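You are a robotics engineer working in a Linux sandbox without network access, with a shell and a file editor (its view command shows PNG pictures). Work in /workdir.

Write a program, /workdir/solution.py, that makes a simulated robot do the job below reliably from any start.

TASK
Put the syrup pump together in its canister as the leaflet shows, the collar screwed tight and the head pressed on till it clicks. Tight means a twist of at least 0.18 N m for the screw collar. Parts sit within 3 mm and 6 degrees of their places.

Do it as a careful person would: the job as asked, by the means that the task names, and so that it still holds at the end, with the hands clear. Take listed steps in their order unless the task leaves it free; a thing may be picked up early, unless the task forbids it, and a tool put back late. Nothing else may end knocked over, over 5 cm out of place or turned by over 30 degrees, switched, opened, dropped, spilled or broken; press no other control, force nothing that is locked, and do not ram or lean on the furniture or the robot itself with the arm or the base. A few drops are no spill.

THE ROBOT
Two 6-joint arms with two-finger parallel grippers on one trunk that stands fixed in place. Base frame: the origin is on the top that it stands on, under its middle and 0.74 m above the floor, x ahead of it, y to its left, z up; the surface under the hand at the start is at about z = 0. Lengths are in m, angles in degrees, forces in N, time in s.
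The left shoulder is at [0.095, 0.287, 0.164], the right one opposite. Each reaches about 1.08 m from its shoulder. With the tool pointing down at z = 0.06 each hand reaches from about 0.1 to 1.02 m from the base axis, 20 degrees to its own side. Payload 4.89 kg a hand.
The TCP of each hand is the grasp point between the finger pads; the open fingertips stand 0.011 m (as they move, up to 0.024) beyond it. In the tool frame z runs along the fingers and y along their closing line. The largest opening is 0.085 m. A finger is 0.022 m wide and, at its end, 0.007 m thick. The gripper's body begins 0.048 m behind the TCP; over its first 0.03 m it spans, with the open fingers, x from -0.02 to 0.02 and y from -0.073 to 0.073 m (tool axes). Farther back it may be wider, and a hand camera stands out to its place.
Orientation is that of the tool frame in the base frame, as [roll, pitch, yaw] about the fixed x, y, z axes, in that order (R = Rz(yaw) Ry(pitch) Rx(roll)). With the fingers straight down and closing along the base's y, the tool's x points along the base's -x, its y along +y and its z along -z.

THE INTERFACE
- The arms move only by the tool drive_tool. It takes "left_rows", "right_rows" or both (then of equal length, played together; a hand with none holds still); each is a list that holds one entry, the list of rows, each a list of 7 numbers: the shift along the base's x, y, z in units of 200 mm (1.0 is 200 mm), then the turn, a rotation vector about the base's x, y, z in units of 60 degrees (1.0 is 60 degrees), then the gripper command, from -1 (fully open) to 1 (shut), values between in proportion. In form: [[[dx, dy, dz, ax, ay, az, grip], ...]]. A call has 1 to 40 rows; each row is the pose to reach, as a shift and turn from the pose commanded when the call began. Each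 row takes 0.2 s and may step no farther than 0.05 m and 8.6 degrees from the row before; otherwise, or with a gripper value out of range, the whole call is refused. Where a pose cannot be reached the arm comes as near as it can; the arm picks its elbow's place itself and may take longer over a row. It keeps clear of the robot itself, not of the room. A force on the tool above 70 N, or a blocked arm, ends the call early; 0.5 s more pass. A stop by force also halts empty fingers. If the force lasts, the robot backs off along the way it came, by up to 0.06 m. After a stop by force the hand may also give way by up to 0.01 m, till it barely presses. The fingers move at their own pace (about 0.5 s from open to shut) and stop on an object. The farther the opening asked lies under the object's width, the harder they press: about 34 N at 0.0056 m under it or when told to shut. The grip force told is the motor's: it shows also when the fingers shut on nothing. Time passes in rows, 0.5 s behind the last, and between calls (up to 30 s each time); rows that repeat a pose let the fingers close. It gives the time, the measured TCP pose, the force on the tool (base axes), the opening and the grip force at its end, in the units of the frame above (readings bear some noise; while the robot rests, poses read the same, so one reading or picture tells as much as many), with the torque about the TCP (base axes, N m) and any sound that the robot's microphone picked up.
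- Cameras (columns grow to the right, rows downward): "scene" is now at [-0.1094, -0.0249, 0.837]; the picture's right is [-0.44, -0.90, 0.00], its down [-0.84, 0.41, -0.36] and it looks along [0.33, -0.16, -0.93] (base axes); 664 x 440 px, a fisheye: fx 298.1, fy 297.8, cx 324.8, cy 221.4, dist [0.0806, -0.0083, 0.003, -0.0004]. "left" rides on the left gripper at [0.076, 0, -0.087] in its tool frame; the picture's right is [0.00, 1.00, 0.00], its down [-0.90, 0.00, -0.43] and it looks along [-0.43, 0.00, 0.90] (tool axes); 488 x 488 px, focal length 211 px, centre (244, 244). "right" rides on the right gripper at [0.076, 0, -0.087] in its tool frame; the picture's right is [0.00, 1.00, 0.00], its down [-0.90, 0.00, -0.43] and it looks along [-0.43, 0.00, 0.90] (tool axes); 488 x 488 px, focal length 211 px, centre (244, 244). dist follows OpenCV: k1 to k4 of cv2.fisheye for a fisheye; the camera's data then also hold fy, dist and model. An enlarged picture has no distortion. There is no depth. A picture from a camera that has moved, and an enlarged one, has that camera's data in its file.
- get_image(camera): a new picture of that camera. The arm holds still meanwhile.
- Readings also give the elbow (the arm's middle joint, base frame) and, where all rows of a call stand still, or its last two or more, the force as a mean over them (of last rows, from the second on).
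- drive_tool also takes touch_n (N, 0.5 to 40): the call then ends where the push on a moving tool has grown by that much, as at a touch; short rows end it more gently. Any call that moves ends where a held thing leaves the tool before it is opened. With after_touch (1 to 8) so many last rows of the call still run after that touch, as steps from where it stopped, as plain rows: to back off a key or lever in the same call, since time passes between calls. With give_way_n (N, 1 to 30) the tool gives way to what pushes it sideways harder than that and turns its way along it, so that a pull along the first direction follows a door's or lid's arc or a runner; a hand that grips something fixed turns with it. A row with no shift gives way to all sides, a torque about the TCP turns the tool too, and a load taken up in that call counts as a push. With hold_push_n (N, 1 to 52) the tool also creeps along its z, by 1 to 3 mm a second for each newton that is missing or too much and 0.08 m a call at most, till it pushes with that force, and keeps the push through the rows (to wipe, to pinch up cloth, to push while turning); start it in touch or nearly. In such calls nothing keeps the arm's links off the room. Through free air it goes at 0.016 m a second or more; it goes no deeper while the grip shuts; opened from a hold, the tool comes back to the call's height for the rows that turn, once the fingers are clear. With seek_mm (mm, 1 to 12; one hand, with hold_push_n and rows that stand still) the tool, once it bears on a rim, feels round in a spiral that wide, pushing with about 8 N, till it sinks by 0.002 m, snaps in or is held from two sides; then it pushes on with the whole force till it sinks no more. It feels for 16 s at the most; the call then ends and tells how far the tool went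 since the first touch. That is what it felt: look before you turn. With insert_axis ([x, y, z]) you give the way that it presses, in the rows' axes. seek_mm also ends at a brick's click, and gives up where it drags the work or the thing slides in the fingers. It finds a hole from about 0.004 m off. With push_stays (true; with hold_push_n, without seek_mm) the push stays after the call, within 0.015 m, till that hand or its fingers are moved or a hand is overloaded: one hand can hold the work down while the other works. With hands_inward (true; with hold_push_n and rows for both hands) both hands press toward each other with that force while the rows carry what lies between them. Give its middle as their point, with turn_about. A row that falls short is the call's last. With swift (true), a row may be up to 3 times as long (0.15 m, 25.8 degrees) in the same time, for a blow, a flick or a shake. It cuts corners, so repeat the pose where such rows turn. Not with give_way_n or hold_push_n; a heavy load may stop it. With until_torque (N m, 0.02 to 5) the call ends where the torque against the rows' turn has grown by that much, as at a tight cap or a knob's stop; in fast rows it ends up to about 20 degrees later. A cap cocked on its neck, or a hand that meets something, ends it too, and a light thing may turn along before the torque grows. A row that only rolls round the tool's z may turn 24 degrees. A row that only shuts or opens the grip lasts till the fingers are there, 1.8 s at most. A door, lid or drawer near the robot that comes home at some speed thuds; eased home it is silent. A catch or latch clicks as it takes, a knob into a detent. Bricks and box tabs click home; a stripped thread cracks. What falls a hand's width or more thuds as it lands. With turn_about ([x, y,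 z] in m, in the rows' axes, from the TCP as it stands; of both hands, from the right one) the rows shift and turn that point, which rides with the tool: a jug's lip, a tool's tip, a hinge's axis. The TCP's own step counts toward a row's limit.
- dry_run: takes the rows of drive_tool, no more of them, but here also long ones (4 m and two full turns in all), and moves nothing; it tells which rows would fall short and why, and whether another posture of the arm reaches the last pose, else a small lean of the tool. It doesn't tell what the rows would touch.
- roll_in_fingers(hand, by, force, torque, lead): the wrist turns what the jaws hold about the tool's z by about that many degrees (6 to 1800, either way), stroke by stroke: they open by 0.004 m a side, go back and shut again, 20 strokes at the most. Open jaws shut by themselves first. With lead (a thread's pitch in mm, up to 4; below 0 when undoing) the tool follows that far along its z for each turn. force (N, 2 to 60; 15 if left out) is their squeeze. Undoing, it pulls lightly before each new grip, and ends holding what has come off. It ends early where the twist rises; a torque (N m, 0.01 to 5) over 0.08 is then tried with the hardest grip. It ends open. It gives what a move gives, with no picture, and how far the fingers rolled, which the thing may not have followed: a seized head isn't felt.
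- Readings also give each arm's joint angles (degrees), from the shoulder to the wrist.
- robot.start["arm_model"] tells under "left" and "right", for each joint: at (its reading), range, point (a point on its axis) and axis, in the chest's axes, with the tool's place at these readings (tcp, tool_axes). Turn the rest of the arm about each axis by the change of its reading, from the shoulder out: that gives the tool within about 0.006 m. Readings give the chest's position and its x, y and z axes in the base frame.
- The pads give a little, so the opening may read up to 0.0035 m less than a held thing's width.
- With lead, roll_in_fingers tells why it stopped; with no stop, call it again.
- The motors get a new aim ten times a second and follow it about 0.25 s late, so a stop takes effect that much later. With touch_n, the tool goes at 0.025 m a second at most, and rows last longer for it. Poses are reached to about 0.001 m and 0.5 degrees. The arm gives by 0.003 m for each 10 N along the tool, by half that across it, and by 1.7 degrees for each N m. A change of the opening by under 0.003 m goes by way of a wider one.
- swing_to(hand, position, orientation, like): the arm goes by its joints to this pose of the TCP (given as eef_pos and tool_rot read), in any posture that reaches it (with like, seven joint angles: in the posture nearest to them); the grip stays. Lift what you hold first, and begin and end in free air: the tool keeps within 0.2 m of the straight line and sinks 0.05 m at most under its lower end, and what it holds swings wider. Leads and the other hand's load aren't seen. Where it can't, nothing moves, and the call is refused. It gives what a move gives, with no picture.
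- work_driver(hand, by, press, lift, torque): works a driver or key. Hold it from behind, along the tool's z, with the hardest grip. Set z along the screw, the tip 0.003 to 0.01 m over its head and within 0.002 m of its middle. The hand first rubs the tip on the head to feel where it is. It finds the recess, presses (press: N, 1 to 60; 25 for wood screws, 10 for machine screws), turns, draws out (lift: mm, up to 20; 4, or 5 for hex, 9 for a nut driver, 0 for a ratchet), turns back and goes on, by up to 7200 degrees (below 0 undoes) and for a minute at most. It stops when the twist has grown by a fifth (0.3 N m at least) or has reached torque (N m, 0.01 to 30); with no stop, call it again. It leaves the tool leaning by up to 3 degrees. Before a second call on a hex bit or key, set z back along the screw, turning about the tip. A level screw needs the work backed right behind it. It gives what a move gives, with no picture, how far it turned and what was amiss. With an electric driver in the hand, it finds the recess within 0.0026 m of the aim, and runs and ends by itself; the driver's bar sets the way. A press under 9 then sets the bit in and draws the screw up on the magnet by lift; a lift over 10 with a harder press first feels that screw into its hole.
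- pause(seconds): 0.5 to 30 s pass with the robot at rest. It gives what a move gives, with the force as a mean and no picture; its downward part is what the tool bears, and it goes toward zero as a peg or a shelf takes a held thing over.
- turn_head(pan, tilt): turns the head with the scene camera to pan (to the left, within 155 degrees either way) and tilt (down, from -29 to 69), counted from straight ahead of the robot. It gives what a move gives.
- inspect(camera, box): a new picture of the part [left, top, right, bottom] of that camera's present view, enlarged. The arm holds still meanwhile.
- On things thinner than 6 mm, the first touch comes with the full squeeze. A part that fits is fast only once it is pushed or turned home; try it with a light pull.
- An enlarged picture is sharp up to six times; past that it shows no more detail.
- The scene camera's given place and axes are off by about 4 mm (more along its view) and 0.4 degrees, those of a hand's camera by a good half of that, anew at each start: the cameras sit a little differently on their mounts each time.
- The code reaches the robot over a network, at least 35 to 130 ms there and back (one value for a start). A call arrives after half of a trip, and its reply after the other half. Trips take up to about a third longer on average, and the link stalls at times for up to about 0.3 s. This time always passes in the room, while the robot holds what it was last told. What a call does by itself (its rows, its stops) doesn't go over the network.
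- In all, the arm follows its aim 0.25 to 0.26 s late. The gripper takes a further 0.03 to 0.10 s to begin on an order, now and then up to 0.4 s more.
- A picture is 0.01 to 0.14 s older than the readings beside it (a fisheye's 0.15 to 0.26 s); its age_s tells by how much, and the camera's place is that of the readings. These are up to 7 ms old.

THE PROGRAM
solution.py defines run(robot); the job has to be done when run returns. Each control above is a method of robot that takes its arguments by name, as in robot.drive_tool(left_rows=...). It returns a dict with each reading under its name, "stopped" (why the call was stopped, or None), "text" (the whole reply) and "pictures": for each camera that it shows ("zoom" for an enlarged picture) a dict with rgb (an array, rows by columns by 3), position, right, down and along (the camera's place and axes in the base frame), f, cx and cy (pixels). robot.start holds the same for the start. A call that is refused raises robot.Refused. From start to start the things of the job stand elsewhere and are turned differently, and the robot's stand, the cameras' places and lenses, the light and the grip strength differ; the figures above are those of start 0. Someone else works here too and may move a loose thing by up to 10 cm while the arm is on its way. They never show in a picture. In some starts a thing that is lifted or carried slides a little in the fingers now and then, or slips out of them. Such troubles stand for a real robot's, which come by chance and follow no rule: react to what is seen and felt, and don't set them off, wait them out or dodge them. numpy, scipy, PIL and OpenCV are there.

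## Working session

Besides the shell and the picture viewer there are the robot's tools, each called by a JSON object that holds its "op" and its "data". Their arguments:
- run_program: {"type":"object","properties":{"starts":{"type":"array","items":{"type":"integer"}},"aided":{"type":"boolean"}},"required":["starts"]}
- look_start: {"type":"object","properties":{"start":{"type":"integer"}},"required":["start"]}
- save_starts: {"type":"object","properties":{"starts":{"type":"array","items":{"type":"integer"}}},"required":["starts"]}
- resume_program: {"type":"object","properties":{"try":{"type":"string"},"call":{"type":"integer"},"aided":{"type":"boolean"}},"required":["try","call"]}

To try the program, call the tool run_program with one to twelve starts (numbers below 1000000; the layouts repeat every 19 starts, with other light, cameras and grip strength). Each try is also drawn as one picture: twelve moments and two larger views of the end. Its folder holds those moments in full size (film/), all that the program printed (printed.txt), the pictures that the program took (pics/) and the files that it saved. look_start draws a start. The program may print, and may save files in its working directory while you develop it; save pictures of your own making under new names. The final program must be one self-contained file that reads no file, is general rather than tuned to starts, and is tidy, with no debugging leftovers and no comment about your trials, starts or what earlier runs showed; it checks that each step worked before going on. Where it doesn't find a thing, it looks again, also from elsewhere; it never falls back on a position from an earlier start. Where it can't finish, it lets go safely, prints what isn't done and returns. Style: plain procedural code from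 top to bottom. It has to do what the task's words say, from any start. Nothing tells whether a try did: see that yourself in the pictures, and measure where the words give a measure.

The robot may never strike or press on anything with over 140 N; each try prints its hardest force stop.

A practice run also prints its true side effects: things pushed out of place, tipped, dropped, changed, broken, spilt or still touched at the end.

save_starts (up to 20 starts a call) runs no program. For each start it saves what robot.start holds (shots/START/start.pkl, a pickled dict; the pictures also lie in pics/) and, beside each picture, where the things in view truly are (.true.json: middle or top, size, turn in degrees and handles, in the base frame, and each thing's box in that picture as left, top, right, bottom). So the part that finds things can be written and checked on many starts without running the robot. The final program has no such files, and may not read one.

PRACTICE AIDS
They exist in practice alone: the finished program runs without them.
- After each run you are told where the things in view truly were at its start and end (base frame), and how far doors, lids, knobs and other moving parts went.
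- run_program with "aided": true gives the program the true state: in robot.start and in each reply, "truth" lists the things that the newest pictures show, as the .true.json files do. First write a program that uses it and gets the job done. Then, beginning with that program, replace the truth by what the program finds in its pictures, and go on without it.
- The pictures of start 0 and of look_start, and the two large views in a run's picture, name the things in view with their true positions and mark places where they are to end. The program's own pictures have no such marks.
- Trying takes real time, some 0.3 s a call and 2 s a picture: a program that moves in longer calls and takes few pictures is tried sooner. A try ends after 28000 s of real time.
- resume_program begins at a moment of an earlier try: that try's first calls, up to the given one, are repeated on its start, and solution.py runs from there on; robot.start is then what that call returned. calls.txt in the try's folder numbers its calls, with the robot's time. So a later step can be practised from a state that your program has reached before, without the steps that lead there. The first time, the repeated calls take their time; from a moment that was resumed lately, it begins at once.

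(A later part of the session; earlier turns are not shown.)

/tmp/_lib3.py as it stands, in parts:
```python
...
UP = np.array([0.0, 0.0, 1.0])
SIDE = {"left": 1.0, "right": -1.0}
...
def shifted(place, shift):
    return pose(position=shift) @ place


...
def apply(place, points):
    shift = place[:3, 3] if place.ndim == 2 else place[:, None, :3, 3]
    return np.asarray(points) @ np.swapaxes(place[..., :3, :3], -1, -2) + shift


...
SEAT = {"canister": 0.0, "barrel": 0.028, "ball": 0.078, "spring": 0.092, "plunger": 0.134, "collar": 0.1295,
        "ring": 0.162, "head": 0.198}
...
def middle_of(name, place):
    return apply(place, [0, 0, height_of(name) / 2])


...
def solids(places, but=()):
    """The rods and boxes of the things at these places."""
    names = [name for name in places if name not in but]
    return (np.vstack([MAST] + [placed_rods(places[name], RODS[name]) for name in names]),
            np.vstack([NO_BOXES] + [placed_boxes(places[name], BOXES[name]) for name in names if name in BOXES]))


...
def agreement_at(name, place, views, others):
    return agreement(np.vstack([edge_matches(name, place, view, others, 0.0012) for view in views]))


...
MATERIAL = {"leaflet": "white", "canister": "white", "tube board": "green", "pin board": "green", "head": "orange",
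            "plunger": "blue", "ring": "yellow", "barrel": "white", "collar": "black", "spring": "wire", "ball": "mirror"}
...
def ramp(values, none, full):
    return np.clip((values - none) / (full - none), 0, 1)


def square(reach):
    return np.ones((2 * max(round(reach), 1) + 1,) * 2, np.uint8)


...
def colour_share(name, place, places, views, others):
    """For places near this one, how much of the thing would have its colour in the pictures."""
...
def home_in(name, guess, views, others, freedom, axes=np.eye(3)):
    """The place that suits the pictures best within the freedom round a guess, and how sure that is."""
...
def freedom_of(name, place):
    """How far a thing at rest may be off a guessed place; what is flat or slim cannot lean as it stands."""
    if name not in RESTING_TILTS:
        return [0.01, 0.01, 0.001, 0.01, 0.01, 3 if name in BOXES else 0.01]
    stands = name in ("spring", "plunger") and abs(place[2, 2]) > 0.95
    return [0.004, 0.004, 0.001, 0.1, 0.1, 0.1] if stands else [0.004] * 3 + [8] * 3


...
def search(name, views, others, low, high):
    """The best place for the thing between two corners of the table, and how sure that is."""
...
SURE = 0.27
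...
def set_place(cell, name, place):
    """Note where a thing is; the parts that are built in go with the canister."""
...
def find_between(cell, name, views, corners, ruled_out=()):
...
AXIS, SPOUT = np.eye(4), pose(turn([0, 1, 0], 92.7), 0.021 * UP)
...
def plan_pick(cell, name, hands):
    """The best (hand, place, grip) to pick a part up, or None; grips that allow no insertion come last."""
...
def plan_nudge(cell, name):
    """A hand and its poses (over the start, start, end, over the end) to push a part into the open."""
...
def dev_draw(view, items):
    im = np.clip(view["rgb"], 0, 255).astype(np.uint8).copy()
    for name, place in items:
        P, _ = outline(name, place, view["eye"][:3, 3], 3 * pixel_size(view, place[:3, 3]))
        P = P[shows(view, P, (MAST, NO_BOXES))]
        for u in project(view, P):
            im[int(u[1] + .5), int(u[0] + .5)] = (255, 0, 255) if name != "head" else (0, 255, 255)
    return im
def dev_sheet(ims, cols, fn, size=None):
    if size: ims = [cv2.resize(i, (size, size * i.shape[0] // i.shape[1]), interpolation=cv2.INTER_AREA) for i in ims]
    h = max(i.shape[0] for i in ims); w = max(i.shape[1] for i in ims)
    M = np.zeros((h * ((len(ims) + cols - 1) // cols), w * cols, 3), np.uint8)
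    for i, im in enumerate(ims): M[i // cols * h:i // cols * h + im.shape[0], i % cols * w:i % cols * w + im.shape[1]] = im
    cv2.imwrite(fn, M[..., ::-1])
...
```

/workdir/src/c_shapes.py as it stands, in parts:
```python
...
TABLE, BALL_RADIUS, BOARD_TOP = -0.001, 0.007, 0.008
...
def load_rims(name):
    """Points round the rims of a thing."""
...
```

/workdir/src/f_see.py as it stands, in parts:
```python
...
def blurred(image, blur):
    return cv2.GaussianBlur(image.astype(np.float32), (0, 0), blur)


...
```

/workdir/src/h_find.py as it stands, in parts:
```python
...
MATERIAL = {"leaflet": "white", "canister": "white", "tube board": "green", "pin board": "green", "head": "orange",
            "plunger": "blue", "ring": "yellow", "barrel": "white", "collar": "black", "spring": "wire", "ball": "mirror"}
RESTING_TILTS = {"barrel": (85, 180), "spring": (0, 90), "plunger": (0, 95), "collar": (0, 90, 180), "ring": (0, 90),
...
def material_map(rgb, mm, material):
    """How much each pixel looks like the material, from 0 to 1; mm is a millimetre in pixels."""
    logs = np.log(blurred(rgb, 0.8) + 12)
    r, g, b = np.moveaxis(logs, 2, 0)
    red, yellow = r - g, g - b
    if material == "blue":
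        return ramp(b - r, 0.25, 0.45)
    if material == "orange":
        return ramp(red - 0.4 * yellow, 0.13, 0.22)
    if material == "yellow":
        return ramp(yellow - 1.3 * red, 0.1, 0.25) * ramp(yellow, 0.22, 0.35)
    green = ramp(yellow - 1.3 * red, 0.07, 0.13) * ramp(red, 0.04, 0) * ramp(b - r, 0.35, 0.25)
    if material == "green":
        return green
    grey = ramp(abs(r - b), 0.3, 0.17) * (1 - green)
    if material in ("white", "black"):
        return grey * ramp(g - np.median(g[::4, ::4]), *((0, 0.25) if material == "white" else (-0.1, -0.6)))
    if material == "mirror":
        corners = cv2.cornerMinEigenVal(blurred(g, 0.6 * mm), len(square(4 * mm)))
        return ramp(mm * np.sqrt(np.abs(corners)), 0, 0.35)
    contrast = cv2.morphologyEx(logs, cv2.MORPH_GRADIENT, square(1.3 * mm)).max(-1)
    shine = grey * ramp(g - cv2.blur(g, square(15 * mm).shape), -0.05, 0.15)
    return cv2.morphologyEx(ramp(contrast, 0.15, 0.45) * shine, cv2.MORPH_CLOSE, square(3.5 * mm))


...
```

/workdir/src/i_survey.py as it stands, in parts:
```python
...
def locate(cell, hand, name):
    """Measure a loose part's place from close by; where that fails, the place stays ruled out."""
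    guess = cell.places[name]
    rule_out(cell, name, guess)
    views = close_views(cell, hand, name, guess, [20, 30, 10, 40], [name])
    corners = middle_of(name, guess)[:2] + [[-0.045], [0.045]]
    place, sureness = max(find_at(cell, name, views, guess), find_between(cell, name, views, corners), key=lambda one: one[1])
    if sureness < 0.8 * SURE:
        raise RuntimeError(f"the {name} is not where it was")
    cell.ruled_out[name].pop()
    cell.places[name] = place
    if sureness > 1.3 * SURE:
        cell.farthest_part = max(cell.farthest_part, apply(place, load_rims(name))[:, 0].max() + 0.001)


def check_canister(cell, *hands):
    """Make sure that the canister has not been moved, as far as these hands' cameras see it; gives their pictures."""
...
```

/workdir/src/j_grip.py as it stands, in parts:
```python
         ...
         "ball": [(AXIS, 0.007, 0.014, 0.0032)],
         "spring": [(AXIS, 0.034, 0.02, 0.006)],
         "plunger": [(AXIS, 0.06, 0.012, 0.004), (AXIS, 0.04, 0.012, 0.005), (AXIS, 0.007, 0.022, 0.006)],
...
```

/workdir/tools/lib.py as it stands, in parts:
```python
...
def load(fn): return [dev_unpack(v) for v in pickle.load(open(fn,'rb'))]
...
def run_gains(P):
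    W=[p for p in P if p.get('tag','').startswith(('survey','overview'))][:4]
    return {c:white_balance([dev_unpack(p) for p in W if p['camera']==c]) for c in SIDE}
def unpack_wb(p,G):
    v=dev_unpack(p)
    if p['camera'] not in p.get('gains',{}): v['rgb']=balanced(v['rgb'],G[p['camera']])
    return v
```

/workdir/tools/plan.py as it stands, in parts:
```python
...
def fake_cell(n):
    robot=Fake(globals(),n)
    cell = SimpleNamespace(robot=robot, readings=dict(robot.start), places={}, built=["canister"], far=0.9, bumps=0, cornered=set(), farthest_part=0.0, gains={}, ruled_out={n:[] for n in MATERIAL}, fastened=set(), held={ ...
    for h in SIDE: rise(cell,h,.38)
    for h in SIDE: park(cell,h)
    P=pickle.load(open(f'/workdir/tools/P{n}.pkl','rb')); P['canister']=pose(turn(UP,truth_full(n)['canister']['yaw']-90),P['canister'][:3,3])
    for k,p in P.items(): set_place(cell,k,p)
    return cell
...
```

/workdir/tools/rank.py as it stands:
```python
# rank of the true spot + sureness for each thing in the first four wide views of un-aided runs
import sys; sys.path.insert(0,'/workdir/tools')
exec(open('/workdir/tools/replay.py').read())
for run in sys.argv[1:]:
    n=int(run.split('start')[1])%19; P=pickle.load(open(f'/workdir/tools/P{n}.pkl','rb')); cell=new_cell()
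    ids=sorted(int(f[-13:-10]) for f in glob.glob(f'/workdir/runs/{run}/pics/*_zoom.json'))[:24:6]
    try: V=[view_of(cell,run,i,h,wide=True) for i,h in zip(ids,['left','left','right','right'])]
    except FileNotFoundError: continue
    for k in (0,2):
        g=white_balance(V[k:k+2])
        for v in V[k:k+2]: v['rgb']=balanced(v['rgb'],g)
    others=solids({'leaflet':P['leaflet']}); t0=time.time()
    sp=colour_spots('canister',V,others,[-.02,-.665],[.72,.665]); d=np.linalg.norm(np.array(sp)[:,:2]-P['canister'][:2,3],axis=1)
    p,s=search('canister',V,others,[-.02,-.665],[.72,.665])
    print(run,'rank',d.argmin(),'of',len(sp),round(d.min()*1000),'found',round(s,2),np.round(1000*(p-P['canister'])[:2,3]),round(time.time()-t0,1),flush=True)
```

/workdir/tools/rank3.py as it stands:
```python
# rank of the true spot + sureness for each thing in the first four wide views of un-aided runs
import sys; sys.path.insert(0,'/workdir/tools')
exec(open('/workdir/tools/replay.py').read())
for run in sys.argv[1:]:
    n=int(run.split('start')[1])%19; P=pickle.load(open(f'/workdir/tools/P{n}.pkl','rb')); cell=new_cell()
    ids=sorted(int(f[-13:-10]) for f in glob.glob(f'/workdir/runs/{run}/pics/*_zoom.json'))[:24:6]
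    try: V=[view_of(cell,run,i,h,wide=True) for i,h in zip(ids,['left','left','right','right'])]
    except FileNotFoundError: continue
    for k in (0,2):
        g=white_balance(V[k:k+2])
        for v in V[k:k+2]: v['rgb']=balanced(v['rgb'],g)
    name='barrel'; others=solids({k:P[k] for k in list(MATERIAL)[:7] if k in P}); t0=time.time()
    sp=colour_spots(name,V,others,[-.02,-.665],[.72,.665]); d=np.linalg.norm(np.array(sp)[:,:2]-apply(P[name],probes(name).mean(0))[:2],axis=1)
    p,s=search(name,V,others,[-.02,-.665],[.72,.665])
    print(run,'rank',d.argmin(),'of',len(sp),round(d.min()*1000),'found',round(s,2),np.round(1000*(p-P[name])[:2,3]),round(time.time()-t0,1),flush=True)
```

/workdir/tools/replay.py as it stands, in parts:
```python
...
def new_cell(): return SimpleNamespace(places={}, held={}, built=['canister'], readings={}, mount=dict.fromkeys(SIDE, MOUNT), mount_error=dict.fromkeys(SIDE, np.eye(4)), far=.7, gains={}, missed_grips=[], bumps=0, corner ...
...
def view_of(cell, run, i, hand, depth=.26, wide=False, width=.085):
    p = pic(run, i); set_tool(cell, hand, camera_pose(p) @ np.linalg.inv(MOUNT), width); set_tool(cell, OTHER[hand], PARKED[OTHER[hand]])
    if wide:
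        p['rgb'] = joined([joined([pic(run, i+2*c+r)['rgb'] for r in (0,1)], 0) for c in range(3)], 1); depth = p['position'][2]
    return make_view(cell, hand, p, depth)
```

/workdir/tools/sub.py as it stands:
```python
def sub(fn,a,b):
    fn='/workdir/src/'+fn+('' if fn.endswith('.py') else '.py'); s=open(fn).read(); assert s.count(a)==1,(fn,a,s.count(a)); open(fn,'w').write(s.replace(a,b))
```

View /tmp/show.png

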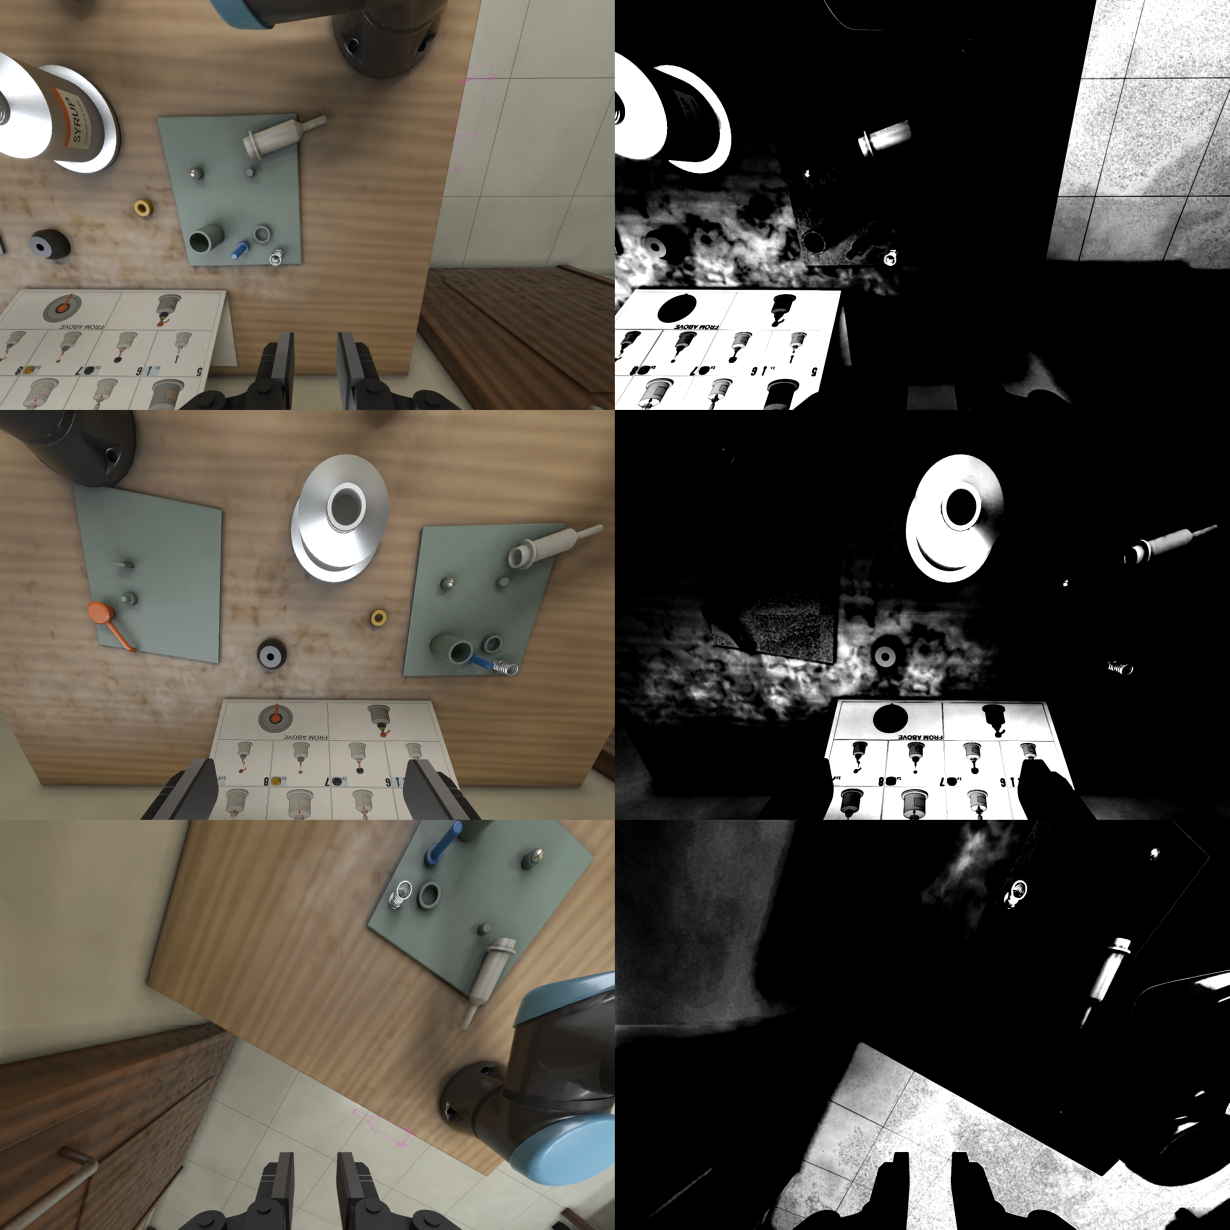

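```bash
cd /workdir && python3 - <<'E'
exec(open('tools/sub.py').read())
sub('h_find','"barrel": "white"','"barrel": "pale"')
sub('h_find','''        return green
''','''        return green
    if material == "pale":
        brighter = cv2.morphologyEx(blurred(b, mm), cv2.MORPH_TOPHAT, square(30 * mm))
        return ramp(abs(r - b), 0.4, 0.25) * (1 - green) * ramp(brighter, 0.12, 0.3)
''')
s=open('tools/rank.py').read()
i=s.index("    others=solids")
s=s[:i].replace("int(f[-13:-10])","int(os.path.basename(f).split('_')[0])")+'''    name='barrel'; others=solids({k:P[k] for k in list(MATERIAL)[:7] if k in P}); out=[]
    for m in ('white','pale'):
        MATERIAL[name]=m
        p,s=search(name,V,others,[-.02,-.665],[.72,.665])
        f=search(name,V,solids({k:P[k] for k in list(MATERIAL)[:8] if k in P}),[-.02,-.665],[.72,.665])[1]
        out.append(f'{m} {s:.2f} off {1000*np.linalg.norm((p-P[name])[:3,3]):3.0f} col {colour_share(name,P[name],P[name][None],V,others)[0]:.2f} false {f:.2f}')
    print(run,' | '.join(out),flush=True)
'''
open('tools/rank3.py','w').write(s)
E
sed -n '/^def blurred/,/^$/p' src/f_see.py; ls runs/*/views.pkl | sed 's/runs.//; s/.views.pkl//' | tail -62 | tr '\n' ' '
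export OMP_NUM_THREADS=1 OPENBLAS_NUM_THREADS=1; (timeout 570 python3 tools/rank3.py $(ls runs | grep -E '^0(58|47|48)_' | sort -r) > /tmp/o1 2>&1 & timeout 570 python3 tools/rank3.py $(ls runs | grep -E '^0(49|51|57)_') > /tmp/o2 2>&1; wait); cat /tmp/o1 /tmp/o2
```

```text
def blurred(image, blur):
    return cv2.GaussianBlur(image.astype(np.float32), (0, 0), blur)

019_start0 019_start1 019_start11 019_start15 020_start11 020_start12 020_start3 020_start8 021_start2 021_start4 021_start5 021_start6 021_start7 021_start8 022_start2 023_start5 024_start10 024_start13 024_start14 024_start16 024_start17 024_start18 024_start9 025_start19 025_start22 025_start26 025_start31 025_start37 026_start19 026_start22 026_start24 026_start31 026_start32 030_start40 030_start41 030_start42 030_start43 030_start44 030_start45 037_start46 037_start47 037_start48 037_start49 037_start50 037_start51 038_start47 038_start52 038_start53 038_start54 038_start55 038_start56 039_start55 040_start55 041_start57 041_start58 041_start60 041_start66 041_start67 041_start69 043_start108 044_start108 046_start113 058_start200 white 0.39 off   5 col 0.73 false 0.27 | pale 0.45 off   5 col 0.87 false 0.15
058_start168 white 0.48 off   5 col 0.64 false 0.19 | pale 0.55 off   5 col 0.77 false 0.22
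058_start167 white 0.38 off   5 col 0.43 false 0.27 | pale 0.60 off   5 col 0.73 false 0.24
058_start165 white 0.44 off   5 col 0.51 false 0.29 | pale 0.62 off   5 col 0.78 false 0.13
058_start164 white 0.58 off   2 col 0.59 false 0.19 | pale 0.70 off   2 col 0.76 false 0.11
058_start163 white 0.46 off   5 col 0.54 false 0.35 | pale 0.62 off   5 col 0.76 false 0.15
058_start161 white 0.55 off   6 col 0.52 false 0.28 | pale 0.69 off   6 col 0.71 false 0.15
058_start160 white 0.39 off   2 col 0.67 false 0.28 | pale 0.54 off   7 col 0.86 false 0.12
048_start132 white 0.50 off   5 col 0.54 false 0.36 | pale 0.62 off   5 col 0.76 false 0.20
048_start131 white 0.50 off   9 col 0.57 false 0.35 | pale 0.61 off   9 col 0.84 false 0.18
048_start129 white 0.37 off   2 col 0.43 false 0.20 | pale 0.56 off   2 col 0.77 false 0.23
048_start127 white 0.50 off   5 col 0.53 false 0.31 | pale 0.68 off   5 col 0.82 false 0.13
048_start126 white 0.62 off   7 col 0.56 false 0.37 | pale 0.76 off   7 col 0.73 false 0.17
047_start133 white 0.47 off   1 col 0.67 false 0.00 | pale 0.60 off   1 col 0.91 false 0.19
047_start125 white 0.50 off   3 col 0.61 false 0.00 | pale 0.63 off   3 col 0.83 false 0.12
047_start124 white 0.61 off   4 col 0.71 false 0.27 | pale 0.70 off   4 col 0.84 false 0.16
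047_start122 white 0.42 off   6 col 0.61 false 0.38 | pale 0.54 off   6 col 0.84 false 0.14
047_start120 white 0.53 off   3 col 0.57 false 0.13 | pale 0.66 off   3 col 0.76 false 0.20
049_start134 white 0.49 off   2 col 0.52 false 0.29 | pale 0.70 off   2 col 0.89 false 0.15
049_start135 white 0.47 off   2 col 0.69 false 0.26 | pale 0.57 off   2 col 0.87 false 0.16
049_start136 white 0.55 off   4 col 0.66 false 0.00 | pale 0.71 off   4 col 0.89 false 0.14
049_start137 white 0.52 off   3 col 0.69 false 0.27 | pale 0.60 off   3 col 0.80 false 0.17
049_start138 white 0.36 off   2 col 0.59 false 0.17 | pale 0.49 off   2 col 0.82 false 0.18
049_start139 white 0.65 off   7 col 0.61 false 0.00 | pale 0.78 off   7 col 0.77 false 0.15
049_start140 white 0.25 off 265 col 0.24 false 0.25 | pale 0.65 off   4 col 0.71 false 0.15
049_start141 white 0.46 off   7 col 0.43 false 0.33 | pale 0.58 off   7 col 0.70 false 0.14
049_start142 white 0.44 off   5 col 0.54 false 0.28 | pale 0.57 off   5 col 0.72 false 0.16
051_start144 white 0.55 off   6 col 0.54 false 0.39 | pale 0.73 off   6 col 0.77 false 0.14
051_start145 white 0.57 off   3 col 0.59 false 0.00 | pale 0.68 off   3 col 0.77 false 0.24
051_start146 white 0.52 off   2 col 0.54 false 0.30 | pale 0.71 off   2 col 0.84 false 0.13
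051_start147 white 0.47 off   4 col 0.58 false 0.00 | pale 0.55 off   4 col 0.74 false 0.16
051_start149 white 0.52 off   2 col 0.65 false 0.00 | pale 0.66 off   2 col 0.89 false 0.20
057_start151 white 0.44 off   3 col 0.70 false 0.25 | pale 0.52 off   3 col 0.87 false 0.15
057_start152 white 0.66 off   3 col 0.66 false 0.00 | pale 0.82 off   3 col 0.91 false 0.20
057_start154 white 0.55 off   3 col 0.63 false 0.10 | pale 0.70 off   3 col 0.85 false 0.19
057_start155 white 0.49 off   6 col 0.57 false 0.11 | pale 0.65 off   6 col 0.85 false 0.19
057_start156 white 0.55 off   3 col 0.68 false 0.35 | pale 0.63 off   3 col 0.82 false 0.18
057_start157 white 0.56 off   4 col 0.63 false 0.17 | pale 0.72 off   4 col 0.83 false 0.18
057_start158 white 0.51 off   3 col 0.61 false 0.20 | pale 0.62 off   5 col 0.79 false 0.21
057_start166 white 0.43 off   5 col 0.56 false 0.16 | pale 0.62 off   5 col 0.77 false 0.16
```

```bash
cd /workdir && cat > tools/pale.py <<'E'
import sys; sys.path.insert(0,'/workdir/tools')
from lib import *
from itertools import groupby
for run in sys.argv[1:]:
    P=pickle.load(open(f'/workdir/runs/{run}/views.pkl','rb')); G=run_gains(P); out=[]
    P=[p for p in P if len(p['built'])==1]; last=None
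    for tag,grp in groupby(enumerate(P),key=lambda p:p[1]['tag']):
        grp=list(grp); k=grp[-1][0]; grp=[g[1] for g in grp]; p=grp[-1]; last=p['places'].get('barrel',last)
        others=solids(p['places'],['barrel'])
        held=[p['tools'][h]@ih for h,(n,ih) in p['held'].items()]
        if 'locate' in tag and 'close_views' in tag: kind='loc'; guess=last; fr=freedom_of('barrel',guess)
        elif tag.startswith('take_hold'): kind='HAND' if held else 'take'; guess=held[0] if held else last; fr=freedom_of('barrel',guess)
        elif tag.startswith('close_views/look_at_pump'): kind='pump'; guess=shifted(p['places']['canister'],SEAT['barrel']*UP); fr=[0.002, 0.002, 0.004, 3, 3, 3]
        elif tag.startswith('measure_load'): kind='load'; guess=held[0]; fr=[.003,.003,.003,3,3,3]
        else: continue
        V=[unpack_wb(q,G) for q in grp]; R=[]
        for m in ('white','pale'):
            MATERIAL['barrel']=m; R.append(home_in('barrel',guess,V,others,fr))
        d=1000*np.linalg.norm(middle_of('barrel',R[0][0])-middle_of('barrel',R[1][0]))
        s=[100*(agreement_at('barrel',r[0],V,others) if kind in('pump','load') else r[1]) for r in R]
        out.append(f'{kind} {s[0]:.0f}>{s[1]:.0f} d{d:.1f}')
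    print(run,' | '.join(out),flush=True)
E
export OMP_NUM_THREADS=1 OPENBLAS_NUM_THREADS=1; (timeout 570 python3 tools/pale.py 019_start15 $(ls runs | grep -E '^0(30|37)_') > /tmp/o1 2>&1 & timeout 570 python3 tools/pale.py $(ls runs | grep -E '^0(38|41)_') > /tmp/o2 2>&1; wait); cat /tmp/o1 /tmp/o2
```

```text
019_start15 loc 59>75 d0.0 | take 66>81 d0.0 | load 62>62 d0.1 | HAND 50>73 d0.0 | load 74>74 d0.0 | pump 63>64 d0.5
Traceback (most recent call last):
  File "/workdir/tools/pale.py", line 18, in <module>
    MATERIAL['barrel']=m; R.append(home_in('barrel',guess,V,others,fr))
                                   ~~~~~~~^^^^^^^^^^^^^^^^^^^^^^^^^^^^
  File "/tmp/_lib0.py", line 939, in home_in
    steps[:, 3:] -= np.outer(steps[:, 3:] @ place[:3, 2], place[:3, 2])
                                            ~~~~~^^^^^^^
TypeError: 'NoneType' object is not subscriptable
Traceback (most recent call last):
  File "/workdir/tools/pale.py", line 18, in <module>
    MATERIAL['barrel']=m; R.append(home_in('barrel',guess,V,others,fr))
                                   ~~~~~~~^^^^^^^^^^^^^^^^^^^^^^^^^^^^
  File "/tmp/_lib3.py", line 939, in home_in
    steps[:, 3:] -= np.outer(steps[:, 3:] @ place[:3, 2], place[:3, 2])
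                                            ~~~~~^^^^^^^
TypeError: 'NoneType' object is not subscriptable
```

```bash
cd /workdir && sed -i "s/kind='loc'; guess=last;/kind='loc'; guess=next((q['places']['barrel'] for q in P[k:] if 'barrel' in q['places']),last);/" tools/pale.py
export OMP_NUM_THREADS=1 OPENBLAS_NUM_THREADS=1; (timeout 570 python3 tools/pale.py $(ls runs | grep -E '^0(30|37)_') > /tmp/o1 2>&1 & timeout 570 python3 tools/pale.py $(ls runs | grep -E '^0(38|41)_') > /tmp/o2 2>&1; wait); cat /tmp/o1 /tmp/o2
```

```text
030_start40 loc 81>89 d0.0 | take 59>73 d0.0 | pump 38>37 d3.2 | loc 77>89 d0.0 | take 59>68 d0.0 | load 65>65 d0.0 | HAND 31>69 d0.0 | load 70>69 d0.0 | pump 60>57 d1.4
030_start41 loc 75>88 d0.0 | take 72>78 d0.0 | pump 31>28 d7.4 | loc 66>83 d0.0 | take 63>82 d0.0 | load 53>53 d0.0 | pump 55>55 d0.4
030_start42 loc 68>78 d0.0 | take 67>81 d0.0 | load 58>58 d0.0 | pump 64>64 d1.0
030_start43 loc 73>82 d0.0 | take 72>83 d0.0 | pump 26>28 d5.9 | loc 70>81 d0.0 | take 71>82 d0.0 | load 66>61 d0.7 | pump 64>64 d0.5
030_start44 loc 57>74 d0.0 | take 48>64 d0.0 | load 69>69 d0.0 | pump 62>62 d0.2
030_start45 loc 49>75 d0.0 | take 54>77 d0.0 | load 78>78 d0.0 | pump 71>70 d1.1
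037_start46 loc 58>67 d0.0 | take 50>68 d0.0 | load 62>62 d0.0 | pump 61>60 d0.5
037_start47 loc 64>76 d0.0 | take 66>79 d0.0 | pump 29>31 d12.3 | loc 57>72 d0.0 | pump 31>33 d3.2 | pump 31>31 d3.2 | loc 66>84 d0.0 | take 65>76 d0.0 | load 70>70 d0.0 | pump 58>58 d1.9 | pump 59>60 d1.5 | pump 58>60 d0.7 | loc 9>5 d6.2 | pump 51>55 d3.8 | pump 59>59 d1.9 | loc 8>7 d2.3
037_start48 loc 72>81 d0.0 | take 56>69 d0.0 | pump 30>29 d10.8 | loc 63>74 d0.0 | take 54>69 d0.0 | load 59>59 d0.0 | pump 60>60 d0.4
037_start49 loc 52>69 d0.0 | take 66>75 d0.0 | load 65>65 d0.0 | pump 65>64 d0.2
037_start50 loc 74>83 d0.0 | take 57>72 d0.0 | pump 28>28 d5.1 | loc 74>82 d0.0 | take 63>79 d0.0 | load 32>32 d0.5 | HAND 30>57 d0.2 | load 67>67 d0.0 | pump 56>57 d0.3
037_start51 loc 65>88 d0.0 | take 71>85 d0.0 | pump 28>31 d8.3 | loc 67>86 d0.0 | take 75>86 d0.0 | load 69>69 d0.0 | pump 72>72 d0.3
038_start47 loc 70>82 d0.0 | take 66>79 d0.0 | pump 28>30 d11.6 | loc 58>76 d0.0 | take 55>73 d0.0 | load 74>74 d0.0 | HAND 28>61 d6.3 | load 68>68 d0.0 | HAND 34>64 d0.1 | load 57>57 d0.0 | load 56>56 d0.1 | pump 32>32 d2.2 | loc 23>19 d0.4 | take 17>18 d6.4 | pump 33>33 d5.3 | pump 32>30 d4.4 | loc 11>6 d7.6 | pump 25>29 d6.7 | loc 23>16 d10.4 | take 16>13 d24.4 | pump 27>34 d8.9 | loc 13>11 d0.0
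038_start52 loc 73>87 d0.0 | take 60>82 d0.0 | pump 25>27 d12.2 | loc 70>84 d0.0 | take 61>84 d0.0 | load 56>57 d0.0 | pump 69>69 d0.8
038_start53 loc 52>67 d0.0 | take 59>75 d0.0 | load 69>69 d0.0 | HAND 70>81 d0.0 | pump 28>34 d7.1 | loc 51>80 d0.0 | take 37>68 d0.0 | load 57>56 d0.6 | pump 65>66 d0.4
038_start54 loc 64>80 d0.0 | take 69>81 d0.0 | load 74>74 d0.0 | pump 65>66 d0.1
038_start55 loc 74>84 d0.0 | take 63>79 d0.0 | pump 23>29 d11.1 | loc 62>79 d0.0 | take 38>55 d3.4 | load 69>69 d0.0 | HAND 46>67 d0.0 | load 65>65 d0.0 | pump 65>65 d0.5
038_start56 loc 79>89 d0.0 | take 58>81 d0.0 | load 74>74 d0.0 | pump 66>65 d0.6
041_start57 loc 60>80 d0.0 | take 69>80 d0.0 | load 62>62 d0.0 | pump 62>60 d1.2
041_start58 loc 65>81 d0.0 | take 63>81 d0.0 | load 64>64 d0.0 | pump 63>64 d1.1
041_start60 loc 64>83 d0.0 | take 52>75 d0.0 | load 57>57 d0.0 | pump 65>66 d0.5
041_start66 loc 72>84 d0.0 | take 70>83 d0.0 | load 63>63 d0.0 | pump 70>70 d0.1
041_start67 loc 77>88 d0.0 | take 63>79 d0.0 | pump 26>31 d11.4 | loc 78>90 d0.0 | take 62>79 d0.0 | load 65>65 d0.0 | pump 63>62 d0.4
041_start69 loc 76>84 d0.0 | take 60>75 d0.0 | pump 25>31 d4.1 | loc 77>86 d0.0 | take 60>75 d0.0 | load 71>71 d0.0 | pump 64>65 d1.0
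```

```bash
cd /workdir && python3 - <<'E'
s=open('tools/pale.py').read()
s=s.replace("        else: continue\n","        else: continue\n        if kind!='pump': continue\n")
s=s.replace("d{d:.1f}')","'+str([np.round(1000*(middle_of('barrel',r[0])-middle_of('barrel',guess)),1).tolist() for r in R])) if s[0]>45 else 0")
open('/tmp/pale2.py','w').write(s)
E
cat > /tmp/d6.py <<'E'
import sys; sys.path.insert(0,'/workdir/tools')
exec(open('/workdir/tools/replay.py').read())
run='058_start159'; cell=new_cell(); P=pickle.load(open('/workdir/tools/P7.pkl','rb'))
cell.built=list(SEAT)[:3]
for k,p in P.items():
    if k not in ('barrel','ball','spring'): set_place(cell,k,p)
for hand in SIDE:
  try:
    V=[view_of(cell,run,i,hand) for i in (752,754)]
    p,s=find_between(cell,'spring',V,np.array([.29,-.04])+[[-.045],[.045]]); print(hand,p,s,middle_of('spring',p)*1000); break
  except Exception as e: print(e)
cell.places['spring']=p; pickle.dump(cell.places,open('/tmp/p159.pkl','wb'))
dev_sheet([dev_draw(v,[('spring',p),('canister',cell.places['canister'])]) for v in V],2,'/tmp/show.png')
r=plan_pick(cell,'spring',SIDE); print(r and (r[0],r[2].tilt,r[2].cost))
try: print(plan_nudge(cell,'spring'))
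except RuntimeError as e: print(e)
E
export OMP_NUM_THREADS=1 OPENBLAS_NUM_THREADS=1; (timeout 570 python3 /tmp/pale2.py $(ls runs | grep -E '^0(30|37|38|41)_') > /tmp/o1 2>&1 & python3 /tmp/d6.py > /tmp/o2 2>&1; wait); cat /tmp/o1 /tmp/o2
```

```text
030_start40 pump 60>57 [[1.5, -1.4, 0.1], [1.3, -2.8, 0.1]]
030_start41 pump 55>55 [[0.7, 1.0, -0.2], [0.8, 1.4, -0.2]]
030_start42 pump 64>64 [[1.0, 0.3, 0.3], [0.5, -0.6, 0.3]]
030_start43 pump 64>64 [[0.4, 0.6, 0.1], [0.3, 1.1, 0.1]]
030_start44 pump 62>62 [[-0.3, -2.2, 0.6], [-0.1, -2.1, 0.6]]
030_start45 pump 71>70 [[-0.1, 0.2, 0.1], [0.2, 1.2, -0.0]]
037_start46 pump 61>60 [[-1.0, 0.4, 0.0], [-1.1, -0.1, 0.0]]
037_start47 pump 58>58 [[-0.7, -0.5, 0.1], [0.2, 1.1, -0.0]] | pump 59>60 [[0.9, -0.4, 0.2], [0.0, -1.6, 0.2]] | pump 58>60 [[0.4, -0.5, -0.1], [1.1, -0.8, -0.0]] | pump 51>55 [[-1.2, 3.0, -0.3], [0.3, -0.4, -0.0]] | pump 59>59 [[1.3, 0.1, 0.1], [-0.1, -1.1, 0.1]]
037_start48 pump 60>60 [[-1.0, 0.7, 0.0], [-0.7, 0.9, 0.0]]
037_start49 pump 65>64 [[-1.4, -1.0, 0.1], [-1.3, -0.7, 0.1]]
037_start50 pump 56>57 [[-0.1, 0.8, 0.2], [-0.0, 1.1, 0.2]]
037_start51 pump 72>72 [[-0.7, -0.7, -0.0], [-0.5, -0.5, -0.0]]
038_start47 
038_start52 pump 69>69 [[-1.2, -0.6, 0.4], [-0.6, 0.0, 0.4]]
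038_start53 pump 65>66 [[-1.2, 0.9, -0.0], [-1.2, 1.3, -0.1]]
038_start54 pump 65>66 [[0.2, -1.2, -0.2], [0.2, -1.2, -0.2]]
038_start55 pump 65>65 [[-1.6, 1.5, -0.1], [-2.0, 1.3, -0.1]]
038_start56 pump 66>65 [[0.1, -0.1, 0.3], [0.7, -0.3, 0.3]]
041_start57 pump 62>60 [[0.7, 0.7, 0.0], [0.2, -0.4, 0.1]]
041_start58 pump 63>64 [[0.9, 0.2, -0.0], [-0.0, 0.8, -0.1]]
041_start60 pump 65>66 [[-0.9, 0.4, -0.1], [-1.0, 0.9, -0.1]]
041_start66 pump 70>70 [[-0.3, 0.7, 0.4], [-0.4, 0.8, 0.4]]
041_start67 pump 63>62 [[-1.6, 0.8, 0.4], [-1.4, 0.3, 0.4]]
041_start69 pump 64>65 [[0.4, -1.2, 0.4], [0.8, -0.3, 0.4]]
left [[-0.7  0.   0.8  0.3]
 [ 0.8  0.   0.7 -0. ]
 [-0.   1.  -0.   0. ]
 [ 0.   0.   0.   1. ]] 0.3848039583459572 [295.2 -35.7   9.3]
('right', -75, 5.5)
('left', array([[[-0.8,  0. , -0.6,  0.3],
        [ 0.3,  0.9, -0.3, -0. ],
        [ 0.5, -0.4, -0.8,  0.1],
        [ 0. ,  0. ,  0. ,  1. ]],

       [[-0.8,  0. , -0.6,  0.3],
        [ 0.3,  0.9, -0.3, -0. ],
        [ 0.5, -0.4, -0.8,  0. ],
        [ 0. ,  0. ,  0. ,  1. ]],

       [[-0.8,  0. , -0.6,  0.3],
        [ 0.3,  0.9, -0.3, -0. ],
        [ 0.5, -0.4, -0.8,  0. ],
        [ 0. ,  0. ,  0. ,  1. ]],

       [[-0.8,  0. , -0.6,  0.4],
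        [ 0.3,  0.9, -0.3, -0. ],
        [ 0.5, -0.4, -0.8,  0.1],
        [ 0. ,  0. ,  0. ,  1. ]]]))
```

View /tmp/show.png

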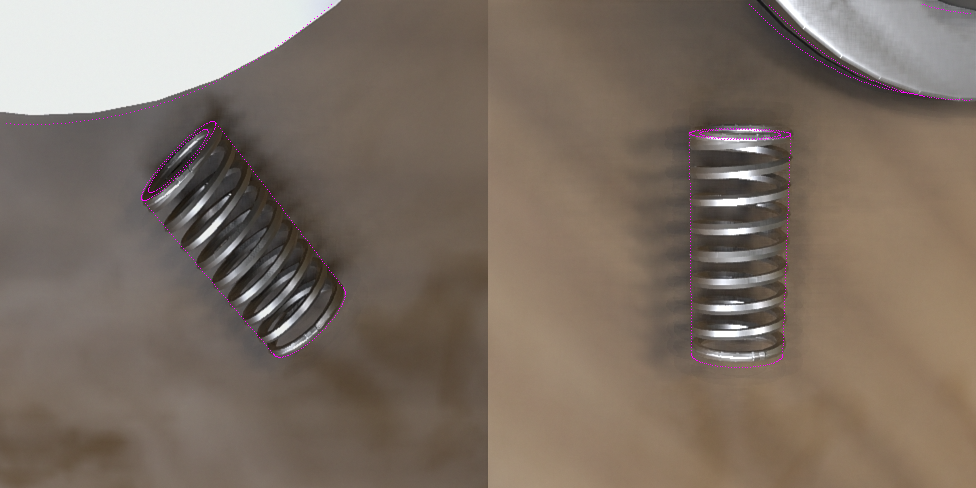

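```bash
cd /workdir && cat > /tmp/d7.py <<'E'
import sys; sys.path.insert(0,'/workdir/tools')
from plan import *
cell=fake_cell(7); cell.built=list(SEAT)[:3]; cell.places=pickle.load(open('/tmp/p159.pkl','rb')); p=cell.places['spring']
for dz in (0,-.0007,-.0015,-.0025):
    cell.places['spring']=shifted(p,dz*UP); r=plan_pick(cell,'spring',SIDE)
    try: n=plan_nudge(cell,'spring')[0]
    except RuntimeError as e: n=e
    print(dz, round(1000*apply(cell.places['spring'],load_rims('spring'))[:,2].min(),1), r and (r[0],r[2].tilt,r[2].cost), n,flush=True)
E
python3 /tmp/d7.py; python3 - <<'E'
exec(open('/workdir/tools/sub.py').read())
sub('i_survey','''    cell.ruled_out[name].pop()
    cell.places[name] = place
    if sureness > 1.3 * SURE:
        cell.farthest_part = max(cell.farthest_part, apply(place, load_rims(name))[:, 0].max() + 0.001)
''','''    cell.ruled_out[name].pop()
    rims = apply(place, load_rims(name))
    sunk = max(TABLE - rims[:, 2].min(), 0)
    cell.places[name] = shifted(place, sunk * UP)
    if sureness > 1.3 * SURE:
        cell.farthest_part = max(cell.farthest_part, rims[:, 0].max() + 0.001)
''')
sub('j_grip','"spring": [(AXIS, 0.034, 0.02, 0.006)],','"spring": [(AXIS, 0.034, 0.02, 0.006), (AXIS, 0.034, 0.02, 0.0035)],')
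E
python3 /tmp/d7.py; grep -n "TABLE" src/c_shapes.py; sed -n '/^def load_rims/,/^$/p' src/c_shapes.py
```

```text
0 -0.8 ('right', -75, 5.5) left
-0.0007 -1.5 ('left', 90, 6.0) left
-0.0015 -2.3 ('left', 90, 6.0) there is no room to grip the spring
-0.0025 -3.3 ('left', 90, 6.0) there is no room to grip the spring
0 -0.8 ('right', -75, 4.5) left
-0.0007 -1.5 ('right', -75, 4.5) left
-0.0015 -2.3 ('right', -75, 4.5) there is no room to grip the spring
-0.0025 -3.3 ('left', 90, 8.0) there is no room to grip the spring
7:TABLE, BALL_RADIUS, BOARD_TOP = -0.001, 0.007, 0.008
def load_rims(name):
    """Points round the rims of a thing."""
    angles = np.radians(np.arange(0, 360, 15))[:, None]
    rims = []
    for rod in RODS[name]:
        u, v = across(unit(rod[3:6] - rod[:3]))
        circle = np.cos(angles) * u + np.sin(angles) * v
        rims += [rod[:3] + rod[6] * circle, rod[3:6] + rod[7] * circle]
    return np.vstack(rims)
```

```bash
cd /workdir && cat src/[a-z]_*.py > /tmp/v7.py && python3 -m py_compile /tmp/v7.py && diff old/solution_v6.py /tmp/v7.py; wc -l /tmp/v7.py; ls src
```

```text
815c815
<             "plunger": "blue", "ring": "yellow", "barrel": "white", "collar": "black", "spring": "wire", "ball": "mirror"}
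---
>             "plunger": "blue", "ring": "yellow", "barrel": "pale", "collar": "black", "spring": "wire", "ball": "mirror"}
841a842,844
>     if material == "pale":
>         brighter = cv2.morphologyEx(blurred(b, mm), cv2.MORPH_TOPHAT, square(30 * mm))
>         return ramp(abs(r - b), 0.4, 0.25) * (1 - green) * ramp(brighter, 0.12, 0.3)
1248c1251,1253
<     cell.places[name] = place
---
>     rims = apply(place, load_rims(name))
>     sunk = max(TABLE - rims[:, 2].min(), 0)
>     cell.places[name] = shifted(place, sunk * UP)
1250c1255
<         cell.farthest_part = max(cell.farthest_part, apply(place, load_rims(name))[:, 0].max() + 0.001)
---
>         cell.farthest_part = max(cell.farthest_part, rims[:, 0].max() + 0.001)
1342c1347
<          "spring": [(AXIS, 0.034, 0.02, 0.006)],
---
>          "spring": [(AXIS, 0.034, 0.02, 0.006), (AXIS, 0.034, 0.02, 0.0035)],
1921 /tmp/v7.py
a_base.py
b_solid.py
c_shapes.py
d_arm.py
dev_drop.py
dev_drop2.py
dev_drop3.py
dev_hooks.py
dev_midway.py
dev_phys.py
dev_resume.py
dev_t.py
dev_tools.py
e_move.py
f_see.py
g_fit.py
h_find.py
i_survey.py
j_grip.py
k_build.py
```

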